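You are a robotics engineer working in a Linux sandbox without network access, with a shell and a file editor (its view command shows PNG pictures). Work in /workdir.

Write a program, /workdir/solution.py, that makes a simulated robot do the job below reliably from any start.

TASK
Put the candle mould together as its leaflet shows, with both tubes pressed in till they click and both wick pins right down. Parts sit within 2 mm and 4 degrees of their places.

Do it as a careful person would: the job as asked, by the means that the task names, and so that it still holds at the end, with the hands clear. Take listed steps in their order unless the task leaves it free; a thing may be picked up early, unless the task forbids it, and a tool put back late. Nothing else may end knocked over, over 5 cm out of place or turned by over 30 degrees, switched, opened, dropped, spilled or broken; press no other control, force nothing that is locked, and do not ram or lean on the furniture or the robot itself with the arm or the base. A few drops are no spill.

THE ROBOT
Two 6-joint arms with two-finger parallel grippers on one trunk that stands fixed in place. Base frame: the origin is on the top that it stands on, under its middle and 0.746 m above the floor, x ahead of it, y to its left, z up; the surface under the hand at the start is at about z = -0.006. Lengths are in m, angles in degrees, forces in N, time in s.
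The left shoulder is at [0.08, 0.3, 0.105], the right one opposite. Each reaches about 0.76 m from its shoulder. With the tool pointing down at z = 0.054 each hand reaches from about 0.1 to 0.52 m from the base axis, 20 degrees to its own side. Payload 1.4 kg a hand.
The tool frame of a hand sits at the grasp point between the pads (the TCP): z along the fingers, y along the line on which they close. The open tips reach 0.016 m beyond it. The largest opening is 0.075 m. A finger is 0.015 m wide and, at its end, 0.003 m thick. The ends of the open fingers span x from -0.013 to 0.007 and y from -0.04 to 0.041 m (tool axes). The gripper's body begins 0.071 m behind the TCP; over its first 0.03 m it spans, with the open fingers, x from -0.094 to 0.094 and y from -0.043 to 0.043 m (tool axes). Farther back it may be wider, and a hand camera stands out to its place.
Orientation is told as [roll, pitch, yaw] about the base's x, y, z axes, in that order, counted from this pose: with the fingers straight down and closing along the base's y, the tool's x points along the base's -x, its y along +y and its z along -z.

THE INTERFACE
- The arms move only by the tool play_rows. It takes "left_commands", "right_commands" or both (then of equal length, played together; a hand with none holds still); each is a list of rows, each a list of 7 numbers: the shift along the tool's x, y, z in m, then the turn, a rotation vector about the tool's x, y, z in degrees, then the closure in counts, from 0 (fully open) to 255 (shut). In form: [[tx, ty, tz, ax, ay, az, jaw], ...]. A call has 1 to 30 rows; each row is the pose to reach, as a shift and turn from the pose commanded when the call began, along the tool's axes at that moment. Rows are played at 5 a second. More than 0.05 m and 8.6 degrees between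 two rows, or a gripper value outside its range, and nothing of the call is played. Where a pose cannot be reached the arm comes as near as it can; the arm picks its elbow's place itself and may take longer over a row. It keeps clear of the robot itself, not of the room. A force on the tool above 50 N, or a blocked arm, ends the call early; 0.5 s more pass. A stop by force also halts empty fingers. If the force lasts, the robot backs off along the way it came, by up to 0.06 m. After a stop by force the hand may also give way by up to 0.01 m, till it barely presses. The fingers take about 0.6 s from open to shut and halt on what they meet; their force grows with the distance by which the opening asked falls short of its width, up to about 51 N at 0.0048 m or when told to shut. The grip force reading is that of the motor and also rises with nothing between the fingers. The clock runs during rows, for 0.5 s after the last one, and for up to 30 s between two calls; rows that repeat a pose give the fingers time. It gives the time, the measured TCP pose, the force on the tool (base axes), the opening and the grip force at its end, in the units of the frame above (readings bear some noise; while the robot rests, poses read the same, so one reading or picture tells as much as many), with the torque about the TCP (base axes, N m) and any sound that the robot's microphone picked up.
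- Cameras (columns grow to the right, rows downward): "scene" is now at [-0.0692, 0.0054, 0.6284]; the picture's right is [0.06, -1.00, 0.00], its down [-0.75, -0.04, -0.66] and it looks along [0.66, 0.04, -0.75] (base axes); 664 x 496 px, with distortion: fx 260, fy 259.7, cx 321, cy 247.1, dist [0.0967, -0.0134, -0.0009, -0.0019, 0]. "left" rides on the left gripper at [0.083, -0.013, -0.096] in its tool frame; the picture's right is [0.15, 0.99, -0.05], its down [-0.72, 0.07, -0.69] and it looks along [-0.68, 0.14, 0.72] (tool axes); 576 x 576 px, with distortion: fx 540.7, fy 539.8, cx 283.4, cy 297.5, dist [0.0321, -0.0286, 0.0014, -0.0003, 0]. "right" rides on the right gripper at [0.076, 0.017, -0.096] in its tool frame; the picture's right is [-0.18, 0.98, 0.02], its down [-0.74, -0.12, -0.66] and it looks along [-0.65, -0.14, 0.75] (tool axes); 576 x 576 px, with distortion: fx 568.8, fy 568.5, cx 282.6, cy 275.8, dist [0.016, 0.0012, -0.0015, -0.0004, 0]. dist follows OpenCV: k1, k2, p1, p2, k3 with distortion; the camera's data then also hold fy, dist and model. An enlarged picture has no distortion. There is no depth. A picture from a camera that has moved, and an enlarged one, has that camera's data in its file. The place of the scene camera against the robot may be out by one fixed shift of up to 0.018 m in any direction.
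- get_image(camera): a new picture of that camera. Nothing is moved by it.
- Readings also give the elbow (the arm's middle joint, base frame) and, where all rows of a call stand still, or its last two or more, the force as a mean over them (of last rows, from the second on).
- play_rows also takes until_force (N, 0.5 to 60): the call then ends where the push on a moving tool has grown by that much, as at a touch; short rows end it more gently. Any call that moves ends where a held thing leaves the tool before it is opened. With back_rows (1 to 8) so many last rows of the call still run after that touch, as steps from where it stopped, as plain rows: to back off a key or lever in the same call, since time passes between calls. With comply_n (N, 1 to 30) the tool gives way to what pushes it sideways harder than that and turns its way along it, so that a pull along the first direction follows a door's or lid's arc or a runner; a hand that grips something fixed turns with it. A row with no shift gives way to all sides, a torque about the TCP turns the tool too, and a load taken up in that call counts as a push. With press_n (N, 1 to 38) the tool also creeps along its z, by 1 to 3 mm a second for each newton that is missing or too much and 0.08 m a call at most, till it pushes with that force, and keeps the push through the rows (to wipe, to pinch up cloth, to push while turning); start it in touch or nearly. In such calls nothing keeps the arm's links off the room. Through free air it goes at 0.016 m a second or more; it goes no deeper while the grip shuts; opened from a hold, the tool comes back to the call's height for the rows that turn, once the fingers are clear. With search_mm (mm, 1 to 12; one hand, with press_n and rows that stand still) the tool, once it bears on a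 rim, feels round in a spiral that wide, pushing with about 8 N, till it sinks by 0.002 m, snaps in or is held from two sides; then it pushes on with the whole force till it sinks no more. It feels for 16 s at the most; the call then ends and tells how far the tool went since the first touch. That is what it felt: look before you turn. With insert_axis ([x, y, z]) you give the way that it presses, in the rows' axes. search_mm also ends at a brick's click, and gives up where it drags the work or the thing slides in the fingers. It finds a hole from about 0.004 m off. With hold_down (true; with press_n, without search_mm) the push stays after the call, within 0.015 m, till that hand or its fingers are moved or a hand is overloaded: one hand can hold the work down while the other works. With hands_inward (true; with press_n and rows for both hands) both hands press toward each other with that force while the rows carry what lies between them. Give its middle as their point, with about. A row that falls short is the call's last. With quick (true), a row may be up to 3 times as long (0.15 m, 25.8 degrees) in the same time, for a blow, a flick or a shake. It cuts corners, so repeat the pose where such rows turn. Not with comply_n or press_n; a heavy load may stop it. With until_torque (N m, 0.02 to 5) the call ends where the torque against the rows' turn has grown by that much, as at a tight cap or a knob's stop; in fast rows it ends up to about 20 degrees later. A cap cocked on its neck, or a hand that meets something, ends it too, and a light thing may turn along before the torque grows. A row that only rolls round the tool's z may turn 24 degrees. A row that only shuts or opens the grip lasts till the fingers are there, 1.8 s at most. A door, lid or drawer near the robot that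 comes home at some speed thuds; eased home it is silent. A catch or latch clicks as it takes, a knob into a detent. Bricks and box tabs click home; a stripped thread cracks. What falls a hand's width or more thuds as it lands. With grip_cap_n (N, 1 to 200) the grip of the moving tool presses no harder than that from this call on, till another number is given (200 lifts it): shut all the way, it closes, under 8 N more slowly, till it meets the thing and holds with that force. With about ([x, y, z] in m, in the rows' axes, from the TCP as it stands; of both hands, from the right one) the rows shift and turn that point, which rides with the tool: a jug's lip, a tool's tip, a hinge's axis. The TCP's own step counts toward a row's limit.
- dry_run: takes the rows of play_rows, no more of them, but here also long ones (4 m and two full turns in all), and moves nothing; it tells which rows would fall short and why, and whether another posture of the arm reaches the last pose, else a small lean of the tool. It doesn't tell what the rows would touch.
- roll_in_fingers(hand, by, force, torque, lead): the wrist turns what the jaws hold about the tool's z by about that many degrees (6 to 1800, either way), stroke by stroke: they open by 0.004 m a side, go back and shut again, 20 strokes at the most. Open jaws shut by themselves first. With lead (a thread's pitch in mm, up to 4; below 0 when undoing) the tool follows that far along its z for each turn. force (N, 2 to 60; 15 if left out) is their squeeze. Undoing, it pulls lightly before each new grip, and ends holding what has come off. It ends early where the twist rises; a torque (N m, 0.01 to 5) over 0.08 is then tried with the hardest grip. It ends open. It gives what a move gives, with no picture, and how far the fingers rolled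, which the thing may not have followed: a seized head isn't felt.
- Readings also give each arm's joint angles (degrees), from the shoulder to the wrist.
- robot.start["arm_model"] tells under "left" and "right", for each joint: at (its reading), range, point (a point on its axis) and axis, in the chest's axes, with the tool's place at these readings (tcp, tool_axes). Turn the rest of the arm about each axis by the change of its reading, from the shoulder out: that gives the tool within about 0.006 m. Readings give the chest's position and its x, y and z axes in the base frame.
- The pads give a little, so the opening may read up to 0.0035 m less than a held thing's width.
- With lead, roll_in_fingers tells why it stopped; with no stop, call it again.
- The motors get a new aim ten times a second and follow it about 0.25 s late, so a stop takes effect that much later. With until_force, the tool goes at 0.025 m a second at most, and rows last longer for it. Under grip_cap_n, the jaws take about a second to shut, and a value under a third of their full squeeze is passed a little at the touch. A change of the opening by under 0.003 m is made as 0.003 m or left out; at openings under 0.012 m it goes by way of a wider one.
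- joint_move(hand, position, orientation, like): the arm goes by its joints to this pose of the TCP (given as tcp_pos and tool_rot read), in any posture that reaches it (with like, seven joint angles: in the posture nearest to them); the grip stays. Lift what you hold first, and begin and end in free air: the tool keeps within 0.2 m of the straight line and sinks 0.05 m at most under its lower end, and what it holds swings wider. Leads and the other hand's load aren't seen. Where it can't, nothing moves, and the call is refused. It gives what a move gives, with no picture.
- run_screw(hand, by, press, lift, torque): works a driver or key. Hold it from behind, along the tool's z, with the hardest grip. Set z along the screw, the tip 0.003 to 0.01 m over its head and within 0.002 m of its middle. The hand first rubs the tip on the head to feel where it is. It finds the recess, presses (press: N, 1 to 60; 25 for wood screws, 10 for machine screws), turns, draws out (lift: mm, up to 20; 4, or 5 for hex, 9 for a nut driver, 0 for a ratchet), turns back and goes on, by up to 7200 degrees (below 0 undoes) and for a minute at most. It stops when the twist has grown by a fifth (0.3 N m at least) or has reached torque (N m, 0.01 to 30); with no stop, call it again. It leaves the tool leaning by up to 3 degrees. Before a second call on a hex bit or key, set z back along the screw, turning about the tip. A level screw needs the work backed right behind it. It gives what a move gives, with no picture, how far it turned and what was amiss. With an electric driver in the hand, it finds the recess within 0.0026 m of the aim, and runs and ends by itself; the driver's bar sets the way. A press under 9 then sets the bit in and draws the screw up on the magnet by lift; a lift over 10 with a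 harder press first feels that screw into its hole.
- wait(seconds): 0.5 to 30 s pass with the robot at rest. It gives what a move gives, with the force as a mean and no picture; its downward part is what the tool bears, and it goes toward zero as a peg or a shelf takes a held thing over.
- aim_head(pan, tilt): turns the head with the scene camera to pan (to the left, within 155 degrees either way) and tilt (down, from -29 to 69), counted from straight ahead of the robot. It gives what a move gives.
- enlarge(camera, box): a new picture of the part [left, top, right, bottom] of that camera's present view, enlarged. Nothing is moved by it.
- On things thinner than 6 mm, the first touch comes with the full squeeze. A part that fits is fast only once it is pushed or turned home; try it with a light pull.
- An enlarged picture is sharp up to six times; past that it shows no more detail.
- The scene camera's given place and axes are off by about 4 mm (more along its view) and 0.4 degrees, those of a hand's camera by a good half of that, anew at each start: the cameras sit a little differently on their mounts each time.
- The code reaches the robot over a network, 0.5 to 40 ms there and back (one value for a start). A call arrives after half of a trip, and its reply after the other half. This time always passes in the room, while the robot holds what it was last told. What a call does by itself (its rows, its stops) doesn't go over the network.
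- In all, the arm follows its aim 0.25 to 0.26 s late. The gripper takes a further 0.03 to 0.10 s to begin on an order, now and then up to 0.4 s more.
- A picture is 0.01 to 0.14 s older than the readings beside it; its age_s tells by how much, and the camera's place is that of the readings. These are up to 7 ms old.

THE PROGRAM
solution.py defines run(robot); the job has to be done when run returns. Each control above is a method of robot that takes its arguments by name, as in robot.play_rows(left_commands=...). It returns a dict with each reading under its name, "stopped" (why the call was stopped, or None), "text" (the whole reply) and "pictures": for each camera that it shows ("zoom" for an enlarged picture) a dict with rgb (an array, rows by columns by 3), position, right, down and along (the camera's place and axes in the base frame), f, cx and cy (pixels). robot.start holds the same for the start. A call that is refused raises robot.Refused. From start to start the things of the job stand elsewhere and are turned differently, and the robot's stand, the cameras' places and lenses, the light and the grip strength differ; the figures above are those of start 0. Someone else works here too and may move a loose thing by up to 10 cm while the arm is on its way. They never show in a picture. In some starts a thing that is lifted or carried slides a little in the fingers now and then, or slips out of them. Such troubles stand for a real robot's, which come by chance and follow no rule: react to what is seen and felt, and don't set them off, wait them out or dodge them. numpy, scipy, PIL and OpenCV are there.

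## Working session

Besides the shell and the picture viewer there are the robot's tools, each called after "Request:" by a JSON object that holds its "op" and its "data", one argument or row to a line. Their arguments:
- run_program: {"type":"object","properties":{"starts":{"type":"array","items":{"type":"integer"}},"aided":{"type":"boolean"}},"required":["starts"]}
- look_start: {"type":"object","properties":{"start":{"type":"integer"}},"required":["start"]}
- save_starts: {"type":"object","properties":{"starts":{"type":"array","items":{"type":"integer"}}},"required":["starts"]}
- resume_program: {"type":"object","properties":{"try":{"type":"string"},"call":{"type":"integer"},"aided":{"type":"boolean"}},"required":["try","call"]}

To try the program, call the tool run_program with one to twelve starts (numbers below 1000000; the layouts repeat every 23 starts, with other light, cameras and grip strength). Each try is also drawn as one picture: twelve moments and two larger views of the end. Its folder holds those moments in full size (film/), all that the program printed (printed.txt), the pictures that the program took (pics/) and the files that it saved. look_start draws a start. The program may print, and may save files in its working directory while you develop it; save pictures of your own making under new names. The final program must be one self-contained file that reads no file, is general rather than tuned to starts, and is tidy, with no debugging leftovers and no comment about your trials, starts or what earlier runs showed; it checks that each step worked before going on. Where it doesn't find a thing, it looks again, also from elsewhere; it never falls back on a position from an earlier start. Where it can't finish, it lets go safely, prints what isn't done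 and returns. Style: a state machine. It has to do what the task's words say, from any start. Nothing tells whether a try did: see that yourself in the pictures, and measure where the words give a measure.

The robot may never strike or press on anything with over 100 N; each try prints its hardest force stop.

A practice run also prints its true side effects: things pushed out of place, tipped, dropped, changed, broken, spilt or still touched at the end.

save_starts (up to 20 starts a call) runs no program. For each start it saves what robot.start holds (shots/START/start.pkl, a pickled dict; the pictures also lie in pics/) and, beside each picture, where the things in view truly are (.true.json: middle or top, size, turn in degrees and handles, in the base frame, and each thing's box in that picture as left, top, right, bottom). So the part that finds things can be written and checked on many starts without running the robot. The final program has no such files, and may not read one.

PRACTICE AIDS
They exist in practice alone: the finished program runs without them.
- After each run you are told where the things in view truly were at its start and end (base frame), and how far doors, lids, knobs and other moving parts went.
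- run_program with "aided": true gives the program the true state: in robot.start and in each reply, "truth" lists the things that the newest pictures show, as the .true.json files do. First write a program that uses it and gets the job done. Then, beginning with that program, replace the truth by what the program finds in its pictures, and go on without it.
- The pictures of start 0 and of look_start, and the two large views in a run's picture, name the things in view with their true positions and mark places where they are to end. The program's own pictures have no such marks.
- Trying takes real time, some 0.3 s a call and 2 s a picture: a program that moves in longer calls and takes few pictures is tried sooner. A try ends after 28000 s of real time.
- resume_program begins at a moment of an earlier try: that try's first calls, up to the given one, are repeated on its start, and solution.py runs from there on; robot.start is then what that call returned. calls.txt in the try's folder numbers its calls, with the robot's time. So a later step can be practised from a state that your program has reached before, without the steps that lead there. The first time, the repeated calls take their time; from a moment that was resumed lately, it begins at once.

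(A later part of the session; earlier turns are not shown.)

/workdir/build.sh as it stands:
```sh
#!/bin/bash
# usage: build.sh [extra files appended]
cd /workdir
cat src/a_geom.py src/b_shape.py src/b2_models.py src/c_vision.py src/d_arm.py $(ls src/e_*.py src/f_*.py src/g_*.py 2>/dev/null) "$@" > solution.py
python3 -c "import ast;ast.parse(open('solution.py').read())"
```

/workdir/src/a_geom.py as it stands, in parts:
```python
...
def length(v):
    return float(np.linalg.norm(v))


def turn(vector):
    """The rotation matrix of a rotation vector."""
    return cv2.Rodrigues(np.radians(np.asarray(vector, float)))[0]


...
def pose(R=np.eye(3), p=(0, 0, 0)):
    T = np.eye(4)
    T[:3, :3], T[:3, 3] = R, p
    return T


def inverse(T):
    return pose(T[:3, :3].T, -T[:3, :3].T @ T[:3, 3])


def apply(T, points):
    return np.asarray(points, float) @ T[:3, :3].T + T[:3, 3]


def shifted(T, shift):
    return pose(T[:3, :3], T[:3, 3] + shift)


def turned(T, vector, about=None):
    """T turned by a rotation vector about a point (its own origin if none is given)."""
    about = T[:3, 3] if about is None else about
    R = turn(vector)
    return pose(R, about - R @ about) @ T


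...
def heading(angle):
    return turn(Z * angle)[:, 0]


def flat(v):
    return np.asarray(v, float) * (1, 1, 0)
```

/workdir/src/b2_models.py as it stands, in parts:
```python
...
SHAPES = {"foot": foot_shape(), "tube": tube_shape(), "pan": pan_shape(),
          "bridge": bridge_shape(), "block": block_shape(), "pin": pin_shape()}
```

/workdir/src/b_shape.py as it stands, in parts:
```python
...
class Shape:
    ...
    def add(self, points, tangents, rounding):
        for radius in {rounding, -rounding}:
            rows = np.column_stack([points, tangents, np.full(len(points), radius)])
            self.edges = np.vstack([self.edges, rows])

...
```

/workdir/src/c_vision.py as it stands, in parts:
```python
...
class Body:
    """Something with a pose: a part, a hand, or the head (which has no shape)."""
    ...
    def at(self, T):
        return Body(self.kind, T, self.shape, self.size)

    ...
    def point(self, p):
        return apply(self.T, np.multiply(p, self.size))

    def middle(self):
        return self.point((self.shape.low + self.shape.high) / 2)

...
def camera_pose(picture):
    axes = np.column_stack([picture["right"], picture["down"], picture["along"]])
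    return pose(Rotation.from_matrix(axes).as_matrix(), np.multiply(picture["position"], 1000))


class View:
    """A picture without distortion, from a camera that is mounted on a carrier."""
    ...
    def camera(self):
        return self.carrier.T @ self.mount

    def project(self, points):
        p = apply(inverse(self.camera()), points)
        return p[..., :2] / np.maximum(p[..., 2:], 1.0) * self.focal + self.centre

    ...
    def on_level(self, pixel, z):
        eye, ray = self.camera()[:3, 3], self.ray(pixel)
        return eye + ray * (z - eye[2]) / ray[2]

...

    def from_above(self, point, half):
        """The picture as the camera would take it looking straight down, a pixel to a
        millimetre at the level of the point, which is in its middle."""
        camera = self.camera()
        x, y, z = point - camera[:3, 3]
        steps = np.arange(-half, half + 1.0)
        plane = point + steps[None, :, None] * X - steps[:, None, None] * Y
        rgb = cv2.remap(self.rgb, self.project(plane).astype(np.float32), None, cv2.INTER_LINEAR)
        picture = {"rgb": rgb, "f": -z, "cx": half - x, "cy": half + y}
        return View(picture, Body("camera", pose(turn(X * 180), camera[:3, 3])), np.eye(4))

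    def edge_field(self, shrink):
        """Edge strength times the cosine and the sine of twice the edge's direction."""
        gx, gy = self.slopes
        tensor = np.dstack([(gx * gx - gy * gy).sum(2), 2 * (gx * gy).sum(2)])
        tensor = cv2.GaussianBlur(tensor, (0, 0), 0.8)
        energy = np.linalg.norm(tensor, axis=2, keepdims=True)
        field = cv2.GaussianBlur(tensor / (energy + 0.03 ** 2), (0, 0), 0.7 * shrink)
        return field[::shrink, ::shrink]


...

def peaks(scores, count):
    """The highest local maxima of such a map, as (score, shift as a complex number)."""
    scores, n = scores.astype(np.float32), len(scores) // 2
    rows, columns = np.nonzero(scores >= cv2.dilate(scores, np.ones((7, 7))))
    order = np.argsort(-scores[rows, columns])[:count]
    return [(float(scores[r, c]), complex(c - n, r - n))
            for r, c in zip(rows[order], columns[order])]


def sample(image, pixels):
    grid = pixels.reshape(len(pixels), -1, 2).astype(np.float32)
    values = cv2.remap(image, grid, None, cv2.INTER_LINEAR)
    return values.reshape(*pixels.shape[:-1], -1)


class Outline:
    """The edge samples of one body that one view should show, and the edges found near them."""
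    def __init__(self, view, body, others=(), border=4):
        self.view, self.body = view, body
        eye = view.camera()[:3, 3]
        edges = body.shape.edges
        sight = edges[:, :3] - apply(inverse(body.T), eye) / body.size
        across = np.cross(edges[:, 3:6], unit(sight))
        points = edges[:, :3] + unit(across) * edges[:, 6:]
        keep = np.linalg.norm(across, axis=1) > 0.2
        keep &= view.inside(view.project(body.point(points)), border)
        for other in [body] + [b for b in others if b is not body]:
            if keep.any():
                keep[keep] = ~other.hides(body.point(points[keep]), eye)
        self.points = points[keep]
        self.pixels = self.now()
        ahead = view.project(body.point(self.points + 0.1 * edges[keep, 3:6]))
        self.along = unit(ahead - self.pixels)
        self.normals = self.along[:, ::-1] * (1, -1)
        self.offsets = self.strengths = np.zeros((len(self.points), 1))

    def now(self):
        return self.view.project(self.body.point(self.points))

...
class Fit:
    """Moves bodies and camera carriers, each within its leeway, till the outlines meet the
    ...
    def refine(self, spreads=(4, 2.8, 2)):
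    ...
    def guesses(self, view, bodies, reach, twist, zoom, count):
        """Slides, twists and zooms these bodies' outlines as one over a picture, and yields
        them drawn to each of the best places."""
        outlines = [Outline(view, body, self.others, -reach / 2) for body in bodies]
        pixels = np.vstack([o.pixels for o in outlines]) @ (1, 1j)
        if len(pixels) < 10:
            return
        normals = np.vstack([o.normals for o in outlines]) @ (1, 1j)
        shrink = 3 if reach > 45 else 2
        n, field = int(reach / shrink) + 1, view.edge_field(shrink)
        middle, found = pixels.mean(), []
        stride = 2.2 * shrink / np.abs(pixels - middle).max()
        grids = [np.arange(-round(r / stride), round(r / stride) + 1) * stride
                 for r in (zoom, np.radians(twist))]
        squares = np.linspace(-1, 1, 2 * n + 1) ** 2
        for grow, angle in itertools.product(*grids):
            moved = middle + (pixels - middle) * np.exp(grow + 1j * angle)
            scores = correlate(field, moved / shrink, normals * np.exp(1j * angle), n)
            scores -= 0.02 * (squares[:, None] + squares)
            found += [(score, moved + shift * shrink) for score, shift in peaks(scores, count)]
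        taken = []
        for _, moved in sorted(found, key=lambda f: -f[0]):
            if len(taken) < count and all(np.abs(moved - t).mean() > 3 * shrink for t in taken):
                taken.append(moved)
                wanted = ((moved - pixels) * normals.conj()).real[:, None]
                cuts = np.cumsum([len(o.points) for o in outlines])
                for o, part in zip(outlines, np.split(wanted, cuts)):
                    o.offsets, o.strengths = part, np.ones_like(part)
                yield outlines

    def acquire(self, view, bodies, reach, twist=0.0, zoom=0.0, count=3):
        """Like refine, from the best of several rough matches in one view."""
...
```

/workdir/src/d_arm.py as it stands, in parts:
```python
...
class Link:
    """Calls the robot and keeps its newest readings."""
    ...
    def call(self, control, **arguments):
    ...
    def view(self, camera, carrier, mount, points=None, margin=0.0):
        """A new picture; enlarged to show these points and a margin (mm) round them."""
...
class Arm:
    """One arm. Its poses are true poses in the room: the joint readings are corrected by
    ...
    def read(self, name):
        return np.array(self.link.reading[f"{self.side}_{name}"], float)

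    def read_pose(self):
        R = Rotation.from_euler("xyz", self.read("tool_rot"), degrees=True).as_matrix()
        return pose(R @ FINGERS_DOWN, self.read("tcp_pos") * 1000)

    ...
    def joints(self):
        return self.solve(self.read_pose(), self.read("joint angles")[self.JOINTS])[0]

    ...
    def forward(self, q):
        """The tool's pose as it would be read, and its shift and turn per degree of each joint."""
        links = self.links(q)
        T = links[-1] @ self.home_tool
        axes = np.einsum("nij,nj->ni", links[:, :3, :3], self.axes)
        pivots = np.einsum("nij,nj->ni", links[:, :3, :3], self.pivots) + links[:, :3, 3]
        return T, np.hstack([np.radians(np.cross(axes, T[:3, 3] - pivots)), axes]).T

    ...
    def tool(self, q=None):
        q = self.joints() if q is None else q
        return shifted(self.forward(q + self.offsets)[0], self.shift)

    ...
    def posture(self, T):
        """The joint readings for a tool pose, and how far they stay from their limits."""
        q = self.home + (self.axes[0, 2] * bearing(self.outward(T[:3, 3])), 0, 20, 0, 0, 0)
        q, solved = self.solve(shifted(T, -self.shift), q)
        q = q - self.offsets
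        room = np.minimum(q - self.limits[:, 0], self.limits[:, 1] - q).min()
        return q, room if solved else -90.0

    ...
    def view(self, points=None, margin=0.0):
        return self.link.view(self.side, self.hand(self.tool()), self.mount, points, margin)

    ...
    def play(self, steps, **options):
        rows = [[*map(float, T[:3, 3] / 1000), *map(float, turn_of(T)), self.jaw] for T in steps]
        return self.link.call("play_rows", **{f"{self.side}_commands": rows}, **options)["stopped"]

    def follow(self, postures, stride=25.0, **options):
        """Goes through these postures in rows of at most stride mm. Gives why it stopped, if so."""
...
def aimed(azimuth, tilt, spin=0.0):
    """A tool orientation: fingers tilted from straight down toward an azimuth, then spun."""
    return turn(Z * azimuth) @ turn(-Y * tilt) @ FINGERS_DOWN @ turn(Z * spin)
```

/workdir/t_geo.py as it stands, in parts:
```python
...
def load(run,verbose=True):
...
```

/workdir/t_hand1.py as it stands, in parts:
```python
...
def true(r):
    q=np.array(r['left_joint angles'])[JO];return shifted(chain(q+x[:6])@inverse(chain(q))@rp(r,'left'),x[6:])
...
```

```bash
cd /workdir && cat x_over.py; cat t_err.py; cat src/dev_draw.py; cat tile.py
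```

```text
import pickle
def run(robot):
    link=Link(robot);arms=[Arm(link,s) for s in('left','right')]
    for a in arms:
        g=np.sign(a.pivots[0,1])
        qs=[a.posture(pose(aimed(az,30),a.pivots[0]*(1,1,0)+heading(az)*240+Z*240)) for az in(0,40*g)]
        st=a.follow([q for q,r in qs],40);print(qs[1],st,a.joints())
    link.call('aim_head',pan=15,tilt=56)
    raw=link.call('get_image',camera='scene')
    head=Body('head',camera_pose(raw['pictures']['scene']))
    v=link.view('scene',head,np.eye(4),np.array([(100,-230,0),(130,450,0),(560,-200,130),(540,440,90)]))
    pickle.dump((raw['truth'],raw['pictures']['scene'],head.T,dict(rgb=v.rgb,f=v.focal[0],cx=v.centre[0],cy=v.centre[1])),open('over.pkl','wb'))
import pickle
exec(open('src/a_geom.py').read())
np.set_printoptions(precision=2,suppress=True,linewidth=150)
JO=[0,1,3,4,5,6]
for st,obs in pickle.load(open('handerr.pkl','rb')):
  for side in('left','right'):
    m=st['arm_model'][side];c=np.multiply(st['chest position'],1000)
    q0=np.array(m['at'])[JO];pt=np.array(m['point'])[JO]*1000+c;ax=unit(np.array(m['axis'])[JO])
    A=[];b=[]
    for s,q,Tr,Tt in obs:
        if s!=side:continue
        T=np.eye(4);cols=[]
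        for a,p,d in zip(ax,pt,q-q0):
            aa=T[:3,:3]@a;pp=apply(T,p);cols.append(np.r_[np.radians(np.cross(aa,Tr[:3,3]-pp)),aa]);T=T@turned(np.eye(4),a*d,p)
        cols+=[np.r_[e,0,0,0] for e in np.eye(3)]+[np.r_[e,0,0,0] for e in Tr[:3,:3].T]+[np.r_[0,0,0,e] for e in Tr[:3,:3].T]
        A.append(np.array(cols).T);b.append(np.r_[Tt[:3,3]-Tr[:3,3],turn_of(Tt@inverse(Tr))])
    n=len(A);A=np.vstack(A);b=np.concatenate(b);w=np.tile([1,1,1,1/.25,1/.25,1/.25],n)**2
    pr=np.r_[[2]*6,[3]*3,[2.5]*3,[0.3]*3]
    x=np.linalg.solve(A.T*w@A+np.diag(pr**-2.),A.T@(w*b))
    print(side,x);print((b-A@x).reshape(-1,6))
def draw(view,bodies,others=(),up=2,crop=True,text=''):
    im=cv2.resize(view.rgb[...,::-1],None,fx=up,fy=up,interpolation=cv2.INTER_CUBIC); P=[]
    for b in bodies:
        o=Outline(view,b,others).search(4)
        if not len(o.points): continue
        m,w=o.misses(1.2); P.append(o.pixels)
        for p,ww in zip(o.pixels,w):
            cv2.circle(im,tuple(np.rint(((p+0.5)*up-0.5)*4).astype(int)),4 if up>1 else 3,(0,255,0) if ww>0.4 else (255,0,255),-1,cv2.LINE_AA,2)
    if crop and P:
        P=np.vstack(P); lo=np.maximum(P.min(0)-20,0).astype(int)*up; hi=(P.max(0)+20).astype(int)*up
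        im=np.ascontiguousarray(im[lo[1]:hi[1],lo[0]:hi[0]])
    cv2.putText(im,text,(3,14),0,0.5,(0,255,255),1)
    return im
def sheet(ims,path,n=3,W=600,H=480):
    o=[]
    for i in ims:
        k=min(W/i.shape[1],H/i.shape[0]); i=cv2.resize(i,(max(1,int(i.shape[1]*k)),max(1,int(i.shape[0]*k))),interpolation=cv2.INTER_AREA if k<1 else cv2.INTER_CUBIC)
        c=np.zeros((H,W,3),np.uint8);c[:i.shape[0],:i.shape[1]]=i;o.append(c)
    while len(o)%n:o.append(np.zeros_like(o[0]))
    cv2.imwrite(path,np.vstack([np.hstack(o[i:i+n]) for i in range(0,len(o),n)]))
import sys,cv2,numpy as np
out=sys.argv[1]; n=int(sys.argv[2]); sc=float(sys.argv[3]); fs=sys.argv[4:]
ims=[cv2.imread(f) for f in fs]
H=max(i.shape[0] for i in ims);W=max(i.shape[1] for i in ims)
o=[]
for f,i in zip(fs,ims):
    c=np.zeros((H,W,3),np.uint8);c[:i.shape[0],:i.shape[1]]=i
    c=cv2.resize(c,None,fx=sc,fy=sc,interpolation=cv2.INTER_AREA if sc<1 else cv2.INTER_CUBIC)
    cv2.putText(c,'/'.join(f.replace('pics/','').split('/')[-2:])[:-4],(3,14),0,0.5,(0,255,0),1)
    o.append(c)
while len(o)%n:o.append(np.zeros_like(o[0]))
cv2.imwrite(out,np.vstack([np.hstack(o[i:i+n]) for i in range(0,len(o),n)]))
```

```bash
cd /workdir && ls runs runs/008_start16 runs/008_start16/pics v | head -80; cat t_geo.py; cat t_hand2.py
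```

```text
runs:
003_start0
004_start0
005_start9
006_start0
006_start19
006_start7
006_start8
007_start0
008_start16
008_start19
008_start21
008_start22

runs/008_start16:
calls.txt
film
film.png
over.pkl
pics
printed.txt
solution.py

runs/008_start16/pics:
000_left.json
000_left.png
000_right.json
000_right.png
000_scene.json
000_scene.png
005_scene.json
005_scene.png
006_zoom.json
006_zoom.png

v:
a.jpg
m0.png
m1.png
import pickle,sys,time
for f in('a_geom','b_shape','dev_models','dev_vision_old','dev_draw'): exec(open(f'src/{f}.py').read())
np.set_printoptions(precision=2,suppress=True,linewidth=150)
NAMES={'candle mould foot':'foot','copper pouring pan':'pan','wooden wick bridge':'bridge','tin mould tube':'tube','wick pin':'pin','wick pin block':'block'}
def rp(r,h): return pose(Rotation.from_euler('xyz',r[h+'_tool_rot'],degrees=True).as_matrix()@FINGERS_DOWN,np.multiply(r[h+'_tcp_pos'],1000))
def load(run,verbose=True):
    tr,st,data=pickle.load(open(f'runs/{run}/geo.pkl','rb'))
    s=(tr['candle mould foot'][0]['size'][0]+tr['copper pouring pan'][0]['size'][0]+tr['wooden wick bridge'][0]['size'][0]+tr['wick pin'][0]['size'][2])/0.55
    bodies=[]
    for n,k in NAMES.items():
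        for t in tr.get(n,[]):
            bodies.append(Body(k,pose(turn(Z*(t['yaw']+90*(k=='block'))),[t['centre'][0]*1000,t['centre'][1]*1000,t['foot_top_z'][0]*1000]),MK[k](**DIM[k]),s))
    head=Body('head',camera_pose(data[0][2]))
    sv=[View(p,head,np.eye(4)) for tag,c,p,r in data if c=='scene'][1:]
    T0=head.T
    f=Fit([(sv[0],b) for b in bodies],{head:(12,0.4)},bodies); a=f.acquire(sv[0],bodies,30,0,0.03)
    lee={b:((0.5,0.5,0.2),(0.02,0.02,0.5)) if b.kind!='pin' else ((3,3,1),(3,3,0.1)) for b in bodies}
    pairs=[(v,b) for v in sv[1:] for b in bodies]
    f=Fit(pairs,{head:(2,0.2),**lee},bodies); b=f.refine()
    if verbose: print(run,s,a,b,head.T[:3,3]-T0[:3,3],turn_of(head.T@inverse(T0)))
    views=[(tag,v) for v,(tag,_,_,_) in zip(sv[1:],data[2:])]
    for tag,c,p,r in data:
        if c=='scene':continue
        T=rp(r,c)
        if tag.endswith('full'):
            hand=Body('hand',T); v=View(p,hand,inverse(T)@camera_pose(p)); hand.read=T; hand.q=np.array(r[c+'_joint angles'])[[0,1,3,4,5,6]]; hand.side=c
            t=time.time();f=Fit([(v,b) for b in bodies],{hand:(6,3)},bodies); a=f.acquire(v,bodies,80,6,0.05)
            if verbose: print(c,tag,'%.2f %.1fs'%(a,time.time()-t),hand.q,'dp',hand.T[:3,3]-T[:3,3],'tool',(inverse(T)@hand.T)[:3,3],turn_of(inverse(T)@hand.T))
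        else: v=View(p,hand,v.mount)
        views.append((tag,v))
    return bodies,views,head,st
if __name__=='__main__':
  for run in('006_start7','006_start0'):
    bodies,views,head,st=load(run)
  ims=[draw(v,[b for b in bodies if b.kind==NAMES.get(tag,tag) or (b.kind=='block' and 'pin' in tag)],bodies) for tag,v in views if not tag.endswith('full')]
  sheet(ims[:12],'v/a.jpg',4,480,420)
from t_dims import *
DIM['finger']=dict(xn=3.5,xf=-7,zt=12,xb=-50,y0=37.45,y1=37.45,t0=2.5,t1=5,t2=8,t3=12,t4=18,t5=25)
def m_finger(xn,xf,zt,xb,y0,y1,t0,t1,t2,t3,t4,t5):
    s=Shape((-95,-70,-60),(5,70,zt)); s.solids.append(box_solid((-95,-70,-60),(-94,-69,-59)))
    for g in(-1,1):
        s.line((xf,g*y0,zt),(xb,g*y1,-35),spacing=1.5)
        s.line((xn,g*y0,zt),(xf,g*y0,zt),spacing=1)
        s.line((xn,g*y0,zt),(xn,g*(y0+t0),zt),spacing=0.5)
        s.path(*[(xn,g*(37.45+t),z) for t,z in((t0+y0-37.45,zt),(t1,0),(t2,-15),(t3,-30),(t4,-45),(t5,-55))])
    return s
MK['finger']=m_finger
sets=[]
for s in range(40):
    st=pickle.load(open(f'shots/{s}/start.pkl','rb'))
    for h in('left','right'):
        p=st['pictures'][h];cam=Body('cam',inverse(rp(st,h))@camera_pose(p));v=View(p,cam,np.eye(4));b=Body('finger',np.eye(4),m_finger(**DIM['finger']))
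        v.tone=None
        f=Fit([(v,b)],{cam:(2.5,0.25)});f.acquire(v,[b],30,0,0.04);sets.append(f)
dimfit(sets,[('finger',a) for a in DIM['finger'] if a not in('y0','y1','xn')],[8,6,6,4,4,4,3,3,3,2,2,2,1.5,1.5,1,1,1,1,1,1])
D=np.array([f.drift() for f in sets]);print(D.mean(0),D.std(0),np.abs(D).max(0));print(np.sort([f.refine() for f in sets])[:10])
sheet([draw(f.pairs[0][0],[f.pairs[0][1]]) for f in sets[:2]+sets[16:17]],'v/a.jpg',3,620,460)
```

View /workdir/start0/pics/000_scene.png

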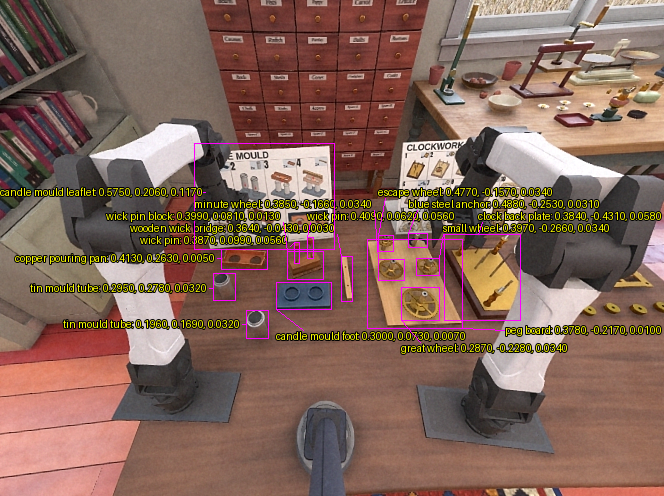

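```bash
cd /workdir && python3 tile.py v/m0.png 2 1.3 runs/008_start{16,19,21,22}/pics/006_zoom.png
```

```text
(no output)
```

View /workdir/v/m0.png

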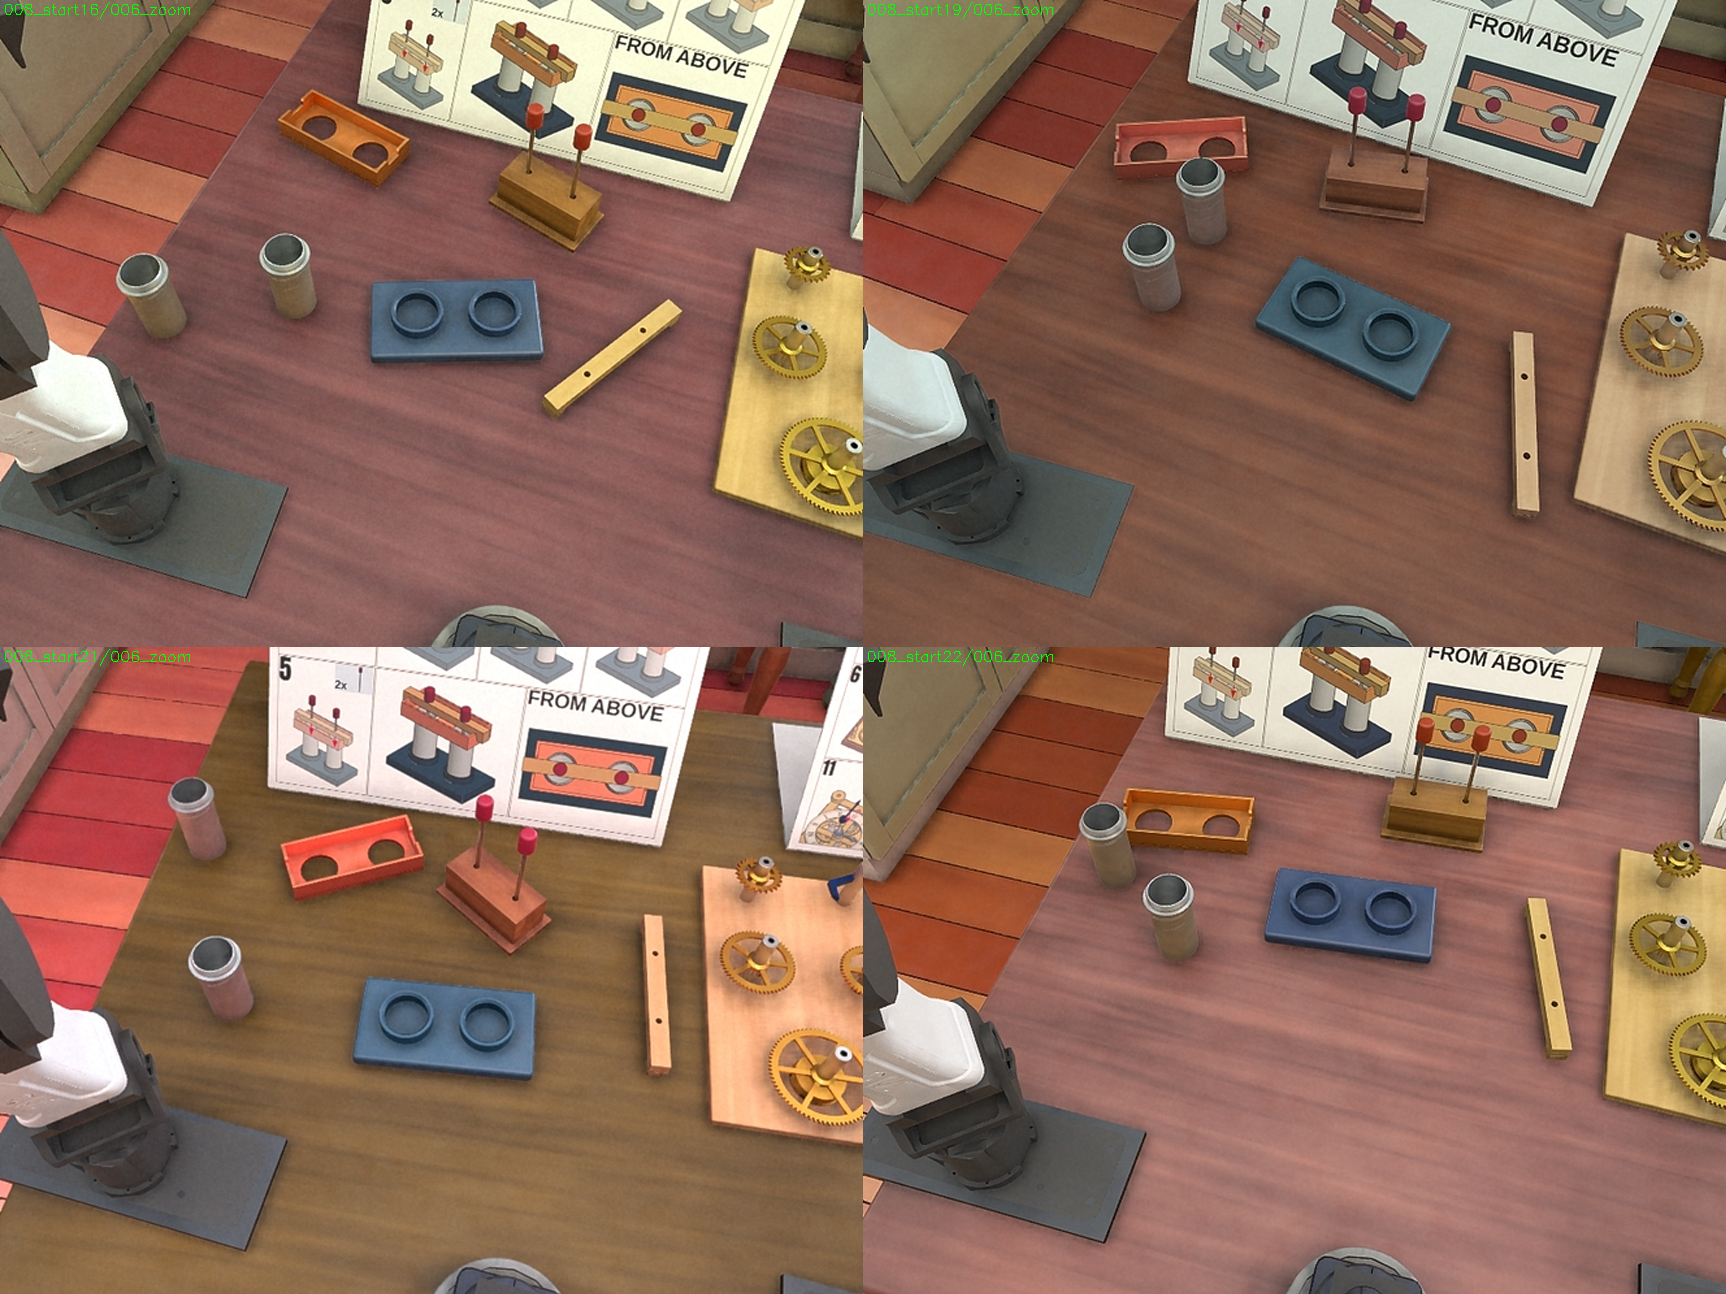

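```bash
cd /workdir && python3 - <<'EOF'
s=open('src/c_vision.py').read()
a=s.index("    def from_above(");b=s.index("    def edge_field(")
s=s[:a]+s[b:]
s=s.replace('''def peaks(scores, count):
    """The highest local maxima of such a map, as (score, shift as a complex number)."""
    scores, n = scores.astype(np.float32), len(scores) // 2
    rows, columns = np.nonzero(scores >= cv2.dilate(scores, np.ones((7, 7))))
    order = np.argsort(-scores[rows, columns])[:count]
    return [(float(scores[r, c]), complex(c - n, r - n))
            for r, c in zip(rows[order], columns[order])]
''','''def peaks(scores, count):
    """The highest local maxima of a map, as (score, row, column)."""
    scores = scores.astype(np.float32)
    rows, columns = np.nonzero(scores >= cv2.dilate(scores, np.ones((7, 7))))
    order = np.argsort(-scores[rows, columns])[:count]
    return [(float(scores[r, c]), r, c) for r, c in zip(rows[order], columns[order])]
''')
s=s.replace('''            found += [(score, moved + shift * shrink) for score, shift in peaks(scores, count)]
''','''            found += [(score, moved + complex(column - n, row - n) * shrink)
                      for score, row, column in peaks(scores, count)]
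''')
s+='''

class Search:
    """Slides bodies over a stretch of the table and scores their outlines against a picture."""

    CELL, STOREY, RIM = 2.0, 10.0, 66
    DIRECTIONS = np.array([heading(angle) for angle in range(0, 180, 15)] + [Z])

    def __init__(self, view, low, high):
        self.view, self.field = view, view.edge_field(1)
        self.anchor = np.append(np.add(low, high) / 2, 0)
        rim = self.RIM * self.CELL
        axes = [np.arange(a - rim, b + rim, self.CELL) for a, b in zip(low, high)]
        self.grid = np.stack(np.meshgrid(*axes, 0.0, indexing="ij"), -1)[:, :, 0]
        self.storeys = {}

    def storey(self, level):
        """For each direction, how clearly an edge runs that way at each place on a level."""
        if level not in self.storeys:
            points = self.grid + Z * level * self.STOREY
            pixels = self.view.project(points)
            field = (sample(self.field, pixels) @ (1, -1j)).astype(np.complex64)
            steps = np.dstack([(self.view.project(points + d) - pixels) @ (1, 1j) for d in (X, Y, Z)])
            doubled = (steps @ self.DIRECTIONS.T).astype(np.complex64) ** 2
            maps = np.maximum(-(field[..., None] * doubled).real / (np.abs(doubled) + 1e-9), 0)
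            maps = cv2.blur(cv2.dilate(maps, np.ones((2, 2))), (2, 2), anchor=(0, 0))
            self.storeys[level] = np.ascontiguousarray(np.moveaxis(maps, 2, 0))
        return self.storeys[level]

    def scores(self, body):
        outline = Outline(self.view, body.at(shifted(body.T, self.anchor)), border=-1e4)
        every = max(1, len(outline.points) // 120)
        points, eye = body.point(outline.points[::every]), self.view.camera()[:3, 3] - self.anchor
        levels = np.rint(points[:, 2] / self.STOREY)
        points += (eye - points) * ((levels * self.STOREY - points[:, 2])
                                    / (eye[2] - points[:, 2]))[:, None]
        cells = np.rint(points[:, :2] / self.CELL).clip(-self.RIM, self.RIM).astype(int) + self.RIM
        tangents = outline.tangents[::every] @ body.T[:3, :3].T
        total = np.zeros(np.subtract(self.grid.shape[:2], 2 * self.RIM), np.float32)
        for level, way, (i, j) in zip(levels, np.abs(tangents @ self.DIRECTIONS.T).argmax(1), cells):
            total += self.storey(level)[way, i:i + total.shape[0], j:j + total.shape[1]]
        return total / len(points)

    def best(self, bodies, count):
        """The likeliest places for any of these bodies, which are given at the origin."""
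        found = [(score, body.at(shifted(body.T, self.grid[i + self.RIM, j + self.RIM])))
                 for body in bodies for score, i, j in peaks(self.scores(body), count)]
        taken = []
        for _, body in sorted(found, key=lambda f: -f[0]):
            if len(taken) < count and all(length(body.middle() - b.middle()) > 6 for b in taken):
                body.score = _
                taken.append(body)
        return taken
'''
s=s.replace('''        self.points = points[keep]
        self.pixels = self.now()
        ahead = view.project(body.point(self.points + 0.1 * edges[keep, 3:6]))''','''        self.points, self.tangents = points[keep], edges[keep, 3:6]
        self.pixels = self.now()
        ahead = view.project(body.point(self.points + 0.1 * self.tangents))''')
open('src/c_vision.py','w').write(s)
EOF
cat > t_search.py <<'EOF'
import pickle,sys,time
for f in('a_geom','b_shape','b2_models','c_vision','dev_draw'): exec(open(f'src/{f}.py').read())
np.set_printoptions(precision=2,suppress=True,linewidth=150)
NAMES={'candle mould foot':'foot','copper pouring pan':'pan','wooden wick bridge':'bridge','tin mould tube':'tube','wick pin':'pin','wick pin block':'block'}
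for S in(16,19,21,22):
    tr,raw,HT,pic=pickle.load(open(f'runs/008_start{S}/over.pkl','rb'))
    head=Body('head',shifted(HT,Z*4));v=View(pic,head,np.eye(4))
    t=time.time();se=Search(v,(80,-220),(540,430));size=1
    for kind in('foot','tube','pan','bridge','block','pin'):
        t=time.time()
        if kind=='tube':Ts=[np.eye(4)]
        elif kind=='pin':Ts=[pose(turn((a,b,0))) for a in(-4,-2,0,2,4) for b in(-2,2)]
        else:Ts=[pose(turn(Z*a)) for a in range(0,180,3)]
        c=se.best([Body(kind,T,SHAPES[kind],s) for T in Ts for s in((.92,.96,1,1.04,1.08) if kind=='foot' else(size,))],8)
        t1=time.time()-t;out=[]
        for b in c:
            lee=((4,4,15 if kind=='foot' else 1),(3,3,.01) if kind=='pin' else(.01,.01,4))
            sup=Fit([(v,b)],{b:lee}).refine((2.5,2))
            d=min(length(flat(np.multiply(x['centre'],1000)-b.middle())) for x in tr if NAMES.get(x['name'])==kind)
            out.append('%.2f/%.2f%s'%(b.score,sup,'*%d'%d if d<25 else''))
        if kind=='foot':size=c[0].size*head.T[2,3]/(head.T[2,3]-c[0].T[2,3]);print(S,size)
        print(kind,'%.1fs %.1fs'%(t1,time.time()-t),*out)
EOF
python3 t_search.py
```

```text
16 1.0066615933489074
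foot 3.2s 3.4s 0.89/0.86*5 0.59/0.41 0.54/0.40*5 0.51/0.42 0.51/0.36 0.51/0.40 0.50/0.36 0.49/0.40
tube 0.3s 0.4s 0.83/0.78*7 0.76/0.77*6 0.64/0.52 0.63/0.52 0.48/0.38 0.47/0.34 0.47/0.37 0.47/0.34
pan 0.6s 0.8s 0.82/0.83*7 0.64/0.47*14 0.59/0.44 0.55/0.34 0.55/0.46*1 0.51/0.41 0.51/0.32 0.51/0.40
bridge 0.3s 0.4s 0.84/0.80*6 0.66/0.58 0.65/0.34 0.63/0.36 0.61/0.52 0.60/0.49 0.60/0.45 0.60/0.45Traceback (most recent call last):
  File "/workdir/t_search.py", line 19, in <module>
    d=min(length(flat(np.multiply(x['centre'],1000)-b.middle())) for x in tr if NAMES.get(x['name'])==kind)
ValueError: min() iterable argument is empty
```

```bash
cd /workdir && sed -i 's/d=min(length(flat(np.multiply(x\[.centre.\],1000)-b.middle())) for x in tr if NAMES.get(x\[.name.\])==kind)/d=min([length(flat(np.multiply(x["centre"],1000)-b.middle())) for x in tr if NAMES.get(x["name"])==kind]+[99])/' t_search.py && python3 t_search.py
```

```text
16 1.0066615933489074
foot 3.1s 3.3s 0.89/0.86*5 0.59/0.41 0.54/0.40*5 0.51/0.42 0.51/0.36 0.51/0.40 0.50/0.36 0.49/0.40
tube 0.3s 0.3s 0.83/0.78*7 0.76/0.77*6 0.64/0.52 0.63/0.52 0.48/0.38 0.47/0.34 0.47/0.37 0.47/0.34
pan 0.6s 0.7s 0.82/0.83*7 0.64/0.47*14 0.59/0.44 0.55/0.34 0.55/0.46*1 0.51/0.41 0.51/0.32 0.51/0.40
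bridge 0.3s 0.4s 0.84/0.80*6 0.66/0.58 0.65/0.34 0.63/0.36 0.61/0.52 0.60/0.49 0.60/0.45 0.60/0.45
block 0.4s 0.5s 0.82/0.84 0.68/0.44 0.66/0.41 0.64/0.42 0.64/0.36 0.62/0.40 0.61/0.27 0.61/0.45
pin 0.2s 0.3s 0.72/0.52 0.71/0.56 0.71/0.41 0.71/0.41 0.70/0.41 0.69/0.53 0.69/0.55 0.68/0.76*15
19 1.0409995471868279
foot 2.9s 3.1s 0.89/0.89*11 0.72/0.59*4 0.55/0.40 0.54/0.39 0.54/0.47*8 0.52/0.40 0.51/0.34 0.51/0.36
tube 0.2s 0.3s 0.87/0.82*18 0.86/0.81*17 0.63/0.50 0.63/0.51 0.47/0.31 0.44/0.35 0.43/0.35 0.42/0.37
pan 0.6s 0.7s 0.78/0.79*19 0.54/0.38 0.54/0.37 0.51/0.39 0.50/0.33 0.49/0.37 0.49/0.44*14 0.48/0.34
bridge 0.3s 0.3s 0.78/0.73*6 0.66/0.57 0.62/0.42 0.62/0.55 0.62/0.46 0.61/0.45 0.59/0.48 0.59/0.50
block 0.4s 0.5s 0.83/0.83 0.74/0.45 0.69/0.53 0.62/0.41 0.62/0.46 0.59/0.44 0.58/0.47 0.57/0.37
pin 0.2s 0.3s 0.73/0.40 0.73/0.41 0.73/0.39 0.71/0.39 0.71/0.41 0.70/0.52 0.69/0.49 0.67/0.71
21 0.9978356805130766
foot 2.9s 3.1s 0.89/0.86*4 0.60/0.38 0.58/0.42 0.57/0.49 0.55/0.39 0.54/0.33 0.51/0.35 0.50/0.37
tube 0.3s 0.3s 0.86/0.81*3 0.83/0.80*3 0.65/0.53 0.64/0.53 0.48/0.33 0.48/0.32 0.45/0.39 0.45/0.32
pan 0.6s 0.7s 0.86/0.83*4 0.55/0.43*10 0.55/0.35 0.55/0.33 0.54/0.35 0.53/0.36 0.53/0.32 0.52/0.34
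bridge 0.3s 0.4s 0.79/0.69*5 0.67/0.37 0.66/0.54 0.65/0.42 0.65/0.54 0.64/0.56 0.64/0.50 0.61/0.36
block 0.4s 0.5s 0.81/0.82 0.72/0.48 0.71/0.43 0.68/0.59 0.67/0.46 0.65/0.34 0.65/0.35 0.63/0.40
pin 0.2s 0.3s 0.74/0.58 0.73/0.58 0.73/0.52 0.72/0.73*8 0.71/0.65 0.69/0.69*9 0.68/0.41 0.67/0.41
22 1.0169264054153948
foot 2.8s 3.0s 0.88/0.89*2 0.63/0.48*8 0.57/0.38 0.52/0.33 0.52/0.37 0.50/0.37 0.50/0.41 0.50/0.42
tube 0.2s 0.3s 0.78/0.69*7 0.78/0.71*7 0.61/0.49 0.60/0.47 0.47/0.33 0.47/0.32 0.45/0.29 0.45/0.35
pan 0.5s 0.7s 0.80/0.75*5 0.60/0.45*0 0.59/0.40 0.54/0.37*11 0.54/0.39*15 0.52/0.31 0.51/0.36*17 0.51/0.38
bridge 0.3s 0.4s 0.82/0.88*6 0.67/0.59 0.64/0.50 0.62/0.57 0.61/0.44 0.60/0.46 0.59/0.47 0.58/0.35*18
block 0.4s 0.5s 0.83/0.80 0.67/0.49 0.59/0.39 0.58/0.35 0.58/0.35 0.58/0.36 0.57/0.41 0.57/0.44
pin 0.2s 0.3s 0.71/0.49 0.69/0.73*16 0.69/0.71*16 0.64/0.53 0.64/0.48 0.64/0.39 0.60/0.44 0.59/0.46
```

```bash
cd /workdir && cat > t_col.py <<'EOF'
import pickle,sys,time,json
for f in('a_geom','b_shape','b2_models','c_vision','dev_draw'): exec(open(f'src/{f}.py').read())
np.set_printoptions(precision=2,suppress=True,linewidth=150)
NAMES={'candle mould foot':'foot','copper pouring pan':'pan','wooden wick bridge':'bridge','tin mould tube':'tube','wick pin':'pin','wick pin block':'block'}
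P={'foot':[(0,25,14),(0,-25,14),(65,0,14)],'pan':[(0,0,4),(0,10,4),(0,-10,4)],'bridge':[(0,0,18),(55,0,18),(-55,0,18)],'tube':[(0,0,81)],'pin':[(0,0,110)],'block':[(0,0,40)]}
C={k:[] for k in list(P)+['table']}
for S in range(40):
    st=pickle.load(open(f'shots/{S}/start.pkl','rb'));tr=json.load(open(f'shots/{S}/pics/000_scene.true.json'))
    if isinstance(tr,dict):tr=[v for v in tr.values() if isinstance(v,list)][0]
    p=st['pictures']['scene'];head=Body('head',camera_pose(p));v=View(p,head,np.eye(4))
    s=[t['size'][0]/.15 for t in tr if t['name']=='candle mould foot'][0]
    B=[Body(NAMES[t['name']],pose(turn(Z*(t['yaw']+90*('block' in t['name']))),[t['centre'][0]*1000,t['centre'][1]*1000,t['foot_top_z'][0]*1000]),SHAPES[NAMES[t['name']]],s) for t in tr if t['name'] in NAMES]
    Fit([(v,b) for b in B],{head:(12,.4)},B).acquire(v,B,14,0,0.03)
    hsv=cv2.cvtColor(v.rgb.astype(np.float32)/255,cv2.COLOR_RGB2HSV)
    for b in B+[None]:
        pts=b.point(P[b.kind]) if b else np.array([(80,0,0),(60,-50,0),(60,50,0.)])
        c=np.median(sample(v.rgb,v.project(pts)),axis=0);h=cv2.cvtColor(c[None,None].astype(np.float32)/255,cv2.COLOR_RGB2HSV)[0,0];h[0]=(h[0]+90)%360-90
        C[b.kind if b else'table'].append(h)
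for k,c in C.items():print(k,len(c));print(np.percentile(c,[0,5,25,50,75,95,100],axis=0).T)
print([t for t in tr if 'leaflet' in t['name']])
EOF
python3 t_col.py
```

```text
foot 40
[[195.   204.01 209.13 212.2  216.58 220.   222.5 ]
 [  0.22   0.25   0.29   0.35   0.39   0.42   0.49]
 [  0.34   0.36   0.39   0.41   0.43   0.53   0.59]]
pan 40
[[ 6.4   9.67 14.15 18.62 24.88 28.84 30.28]
 [ 0.52  0.57  0.61  0.67  0.73  0.77  0.8 ]
 [ 0.47  0.52  0.59  0.64  0.69  0.83  0.87]]
bridge 40
[[21.82 22.84 27.84 32.7  39.12 41.68 43.58]
 [ 0.38  0.4   0.45  0.49  0.53  0.56  0.58]
 [ 0.69  0.71  0.78  0.84  0.88  0.98  1.  ]]
tube 80
[[-60.   -12.9   55.   110.   180.   270.   270.  ]
 [  0.01   0.02   0.03   0.07   0.1    0.13   0.19]
 [  0.17   0.18   0.21   0.24   0.26   0.29   0.35]]
pin 80
[[-11.08  -9.05  -2.29   2.08   7.99  15.03  16.51]
 [  0.58   0.65   0.7    0.74   0.8    0.9    0.94]
 [  0.36   0.39   0.44   0.49   0.55   0.66   0.71]]
block 28
[[15.27 16.14 20.85 24.56 29.76 33.2  35.  ]
 [ 0.45  0.52  0.56  0.61  0.68  0.71  0.73]
 [ 0.48  0.49  0.54  0.58  0.62  0.71  0.75]]
table 40
[[ 5.22  7.66 15.44 22.43 31.4  39.73 43.16]
 [ 0.32  0.33  0.38  0.43  0.48  0.56  0.61]
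 [ 0.4   0.46  0.51  0.54  0.58  0.67  0.68]]
[{'name': 'clockwork leaflet', 'centre': [0.549, -0.451, 0.122], 'size': [0.399, 0.183, 0.252], 'yaw': -95.0, 'tilt': 0, 'foot_top_z': [-0.004, 0.248], 'box': [541, 71, 674, 264]}]
```

```bash
cd /workdir && cat > x_fine.py <<'EOF'
import pickle
np.set_printoptions(precision=2,suppress=True,linewidth=170)
def run(robot):
    link=Link(robot);a=Arm(link,'left');rng=np.random.default_rng(1);log=[]
    a.follow([a.posture(pose(aimed(0,30),(300,300,240)))[0]],40)
    T0=pose(aimed(-45,30),(280,90,235));a.follow([a.posture(T0)[0]],40)
    tip=apply(inverse(T0),T0[:3,3]-Z*110)
    def playq(ds):
        q=a.joints();H=inverse(a.forward(q)[0]);a.play([H@a.forward(q+d)[0] for d in ds]);log.append((q,np.array(ds),a.joints()))
    # hysteresis per joint
    out=[]
    for amp in(3,):
        for s in(1,-1,1):
            q=a.joints();playq([np.ones(6)*s*amp*k/4 for k in(1,2,3,4)]);out.append(f'big {s} {a.joints()-q}')
    for k in range(10):
        q=a.joints();playq([-np.ones(6)*0.2]);out.append(f'small {a.joints()-q}')
    open('hyst.txt','w').write('\n'.join(out))
    A=np.array([.5,.5,.5,1,1,1])
    for name,wave in(('d2',[(-1)**k*(1-k/12) for k in range(13)]),('d2big',[2*(-1)**k*(1-k/16) for k in range(17)]),('d4',np.repeat([(-1)**k*(1-k/8) for k in range(9)],2)),('ilc',[-1,-2,-2,-1.3,-.6,0]),('ilcslow',[-1,-2,-2,-1.6,-1.2,-.9,-.6,-.4,-.2,-.1,0]),('none',[0])):
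        E=[]
        for t in range(5):
            G=shifted(turned(T0,rng.normal(0,.7,3)),rng.normal(0,2,3));qg=a.posture(G)[0];e=[]
            for it in range(4):
                d=qg-a.joints();playq([d+A*w for w in wave])
                e.append(length(flat(apply(a.tool(),tip)-apply(G,tip))))
            E.append(e)
        print(name,np.array(E).T.ravel())
    pickle.dump(log,open('log.pkl','wb'))
EOF
./build.sh x_fine.py
```

```text
(no output)
```

Request:
{"op": "run_program", "data": {
  "starts": [0]
}}

```text
start 0: the program ran to its end; ended at 342 s after 135 calls; force stops 0; side effects: none; picture: runs/009_start0/film.png
truly, at the start (base frame, m): candle mould foot middle [0.3, 0.073, 0.007], turned -85.0 degrees; copper pouring pan middle [0.413, 0.263, 0.005], turned -92.0 degrees; wooden wick bridge middle [0.364, -0.043, 0.003], turned 6.0 degrees; wick pin middle [0.387, 0.099, 0.056], turned -62.0 degrees; wick pin middle [0.409, 0.062, 0.056], turned -62.0 degrees; tin mould tube middle [0.295, 0.278, 0.032], turned -72.0 degrees; tin mould tube middle [0.196, 0.169, 0.032], turned -89.0 degrees; small wheel middle [0.397, -0.266, 0.034], turned -83.0 degrees; blue steel anchor middle [0.488, -0.253, 0.031], turned -83.0 degrees; peg board middle [0.378, -0.217, 0.01], turned -83.0 degrees; minute wheel middle [0.385, -0.166, 0.034], turned -83.0 degrees; great wheel middle [0.287, -0.228, 0.034], turned -83.0 degrees; clock back plate middle [0.384, -0.431, 0.058], turned -83.0 degrees; escape wheel middle [0.477, -0.157, 0.034], turned -83.0 degrees; candle mould leaflet middle [0.575, 0.206, 0.117], turned -79.0 degrees; wick pin block middle [0.399, 0.081, 0.013], turned 28.0 degrees
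truly, at the end (base frame, m): candle mould foot middle [0.3, 0.073, 0.007], turned -85.0 degrees; copper pouring pan middle [0.413, 0.263, 0.005], turned -92.0 degrees; wooden wick bridge middle [0.364, -0.043, 0.003], turned 6.0 degrees; wick pin middle [0.409, 0.062, 0.056], turned -62.0 degrees; tin mould tube middle [0.295, 0.278, 0.032], turned -72.0 degrees; tin mould tube middle [0.196, 0.169, 0.032], turned -89.0 degrees; small wheel middle [0.397, -0.266, 0.034], turned -83.0 degrees; blue steel anchor middle [0.488, -0.253, 0.031], turned -83.0 degrees; peg board middle [0.378, -0.217, 0.01], turned -83.0 degrees; minute wheel middle [0.385, -0.166, 0.034], turned -83.0 degrees; great wheel middle [0.287, -0.228, 0.034], turned -83.0 degrees; clock back plate middle [0.384, -0.431, 0.058], turned -83.0 degrees; escape wheel middle [0.477, -0.157, 0.034], turned -83.0 degrees; wick pin block middle [0.399, 0.081, 0.013], turned 28.0 degrees; clockwork leaflet middle [0.664, -0.39, 0.117], turned -83.0 degrees; candle mould leaflet middle [0.575, 0.206, 0.117], turned -79.0 degrees
d2 [1.27 0.48 0.16 0.69 0.54 0.94 0.51 1.19 1.12 0.67 0.24 1.25 1.55 0.21 0.81 0.65 0.88 0.25 0.33 1.06]
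d2big [1.79 1.46 1.19 0.61 0.85 1.3  0.99 0.75 0.84 1.23 0.25 0.44 0.75 0.85 0.78 0.2  1.1  0.68 0.07 0.4 ]
d4 [0.64 0.64 1.06 1.23 0.32 0.67 0.48 0.27 1.64 0.79 0.46 1.26 0.68 0.41 1.61 0.64 0.49 0.56 0.93 0.63]
ilc [2.9  0.31 0.66 0.75 1.49 0.48 0.53 0.43 1.1  1.51 1.06 0.59 1.14 1.68 0.99 0.37 1.4  2.06 0.4  0.61]
ilcslow [0.64 0.45 2.57 1.42 0.45 0.76 1.58 2.34 1.78 2.03 0.63 1.94 1.38 0.85 0.96 0.78 1.29 1.91 2.28 1.06]
none [3.97 3.65 1.26 2.56 3.04 0.91 0.03 0.77 1.79 3.33 0.63 0.55 1.41 2.83 2.65 0.74 0.45 1.39 2.62 0.29]
```

```bash
cd /workdir && cat runs/009_start0/hyst.txt
```

```text
big 1 [2.97 2.78 2.34 2.1  3.01 2.21]
big -1 [-2.52 -2.   -2.95 -2.   -2.07 -2.16]
big 1 [2.58 1.99 2.66 2.09 2.4  2.22]
small [-0.14  0.17  0.05  0.19  0.05  0.15]
small [ 0.12  0.    0.04 -0.15 -0.03 -0.08]
small [-0.34  0.01 -0.04 -0.07 -0.31 -0.04]
small [ 0.11 -0.08 -0.24 -0.07  0.11  0.01]
small [-0.16 -0.19 -0.06 -0.26 -0.21 -0.06]
small [-0.41 -0.33 -0.04 -0.25 -0.33 -0.56]
small [-0.   -0.2  -0.28 -0.12  0.04  0.09]
small [-0.25 -0.07 -0.34 -0.2  -0.28 -0.41]
small [-0.17 -0.45 -0.08 -0.37 -0.03 -0.06]
small [-0.27 -0.15 -0.38 -0.18 -0.56 -0.33]
```

```bash
cd /workdir && cat > x_fine.py <<'EOF'
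import pickle
np.set_printoptions(precision=2,suppress=True,linewidth=170)
def run(robot):
    link=Link(robot);a=Arm(link,'left');log=[]
    a.follow([a.posture(pose(aimed(0,30),(300,300,240)))[0]],40)
    T0=pose(aimed(-45,30),(280,90,235));a.follow([a.posture(T0)[0]],40)
    def rec(tag,pic=True):
        p=link.call('get_image',camera='left')['pictures']['left'] if pic else None
        log.append((tag,a.read_pose(),a.read('joint angles'),p))
    def go(d,n=1,**k):
        R=a.read_pose()[:3,:3];a.play([pose(p=R.T@np.array(d,float)*(i+1)/n) for i in range(n)],**k)
    rec('start')
    for i in range(3):go((0,0,0));rec('zero')
    for i in range(2):link.call('wait',seconds=2);rec('wait')
    for i in range(5):go((0,0.02,0));rec('tiny')
    for i in range(12):go((0,0.5,0));rec('y.5')
    for i in range(12):go((0,0,-1),5);rec('z-1 5rows')
    for i in range(8):go((0,0,-1),1,until_force=30);rec('z-1 uf')
    pickle.dump(log,open('log.pkl','wb'))
EOF
./build.sh x_fine.py
cat > t_fine.py <<'EOF'
import pickle,sys,glob
for f in('a_geom','b_shape','b2_models','c_vision'): exec(open(f'src/{f}.py').read())
np.set_printoptions(precision=2,suppress=True,linewidth=170)
L=pickle.load(open(sorted(glob.glob('runs/*/log.pkl'))[-1],'rb'))
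for (t0,T0,q0,p0),(t1,T1,q1,p1) in zip(L,L[1:]):
    g=[cv2.cvtColor(p['rgb'],cv2.COLOR_RGB2GRAY)[20:230,150:430].astype(np.float32) for p in(p0,p1)]
    W=np.eye(2,3,dtype=np.float32);_,W=cv2.findTransformECC(g[0],g[1],W,cv2.MOTION_TRANSLATION,(3,100,1e-6),None,7)
    v0,v1=[View(p,Body('c',camera_pose(p)),np.eye(4)) for p in(p0,p1)]
    px=np.array([290,125.]);pred=v1.project(v0.on_level(px,20))-px
    print(t1,T1[:3,3]-T0[:3,3],(q1-q0)[[0,1,3,4,5,6]],'seen',W[:,2],'pred',pred)
EOF
```

```text
(no output)
```

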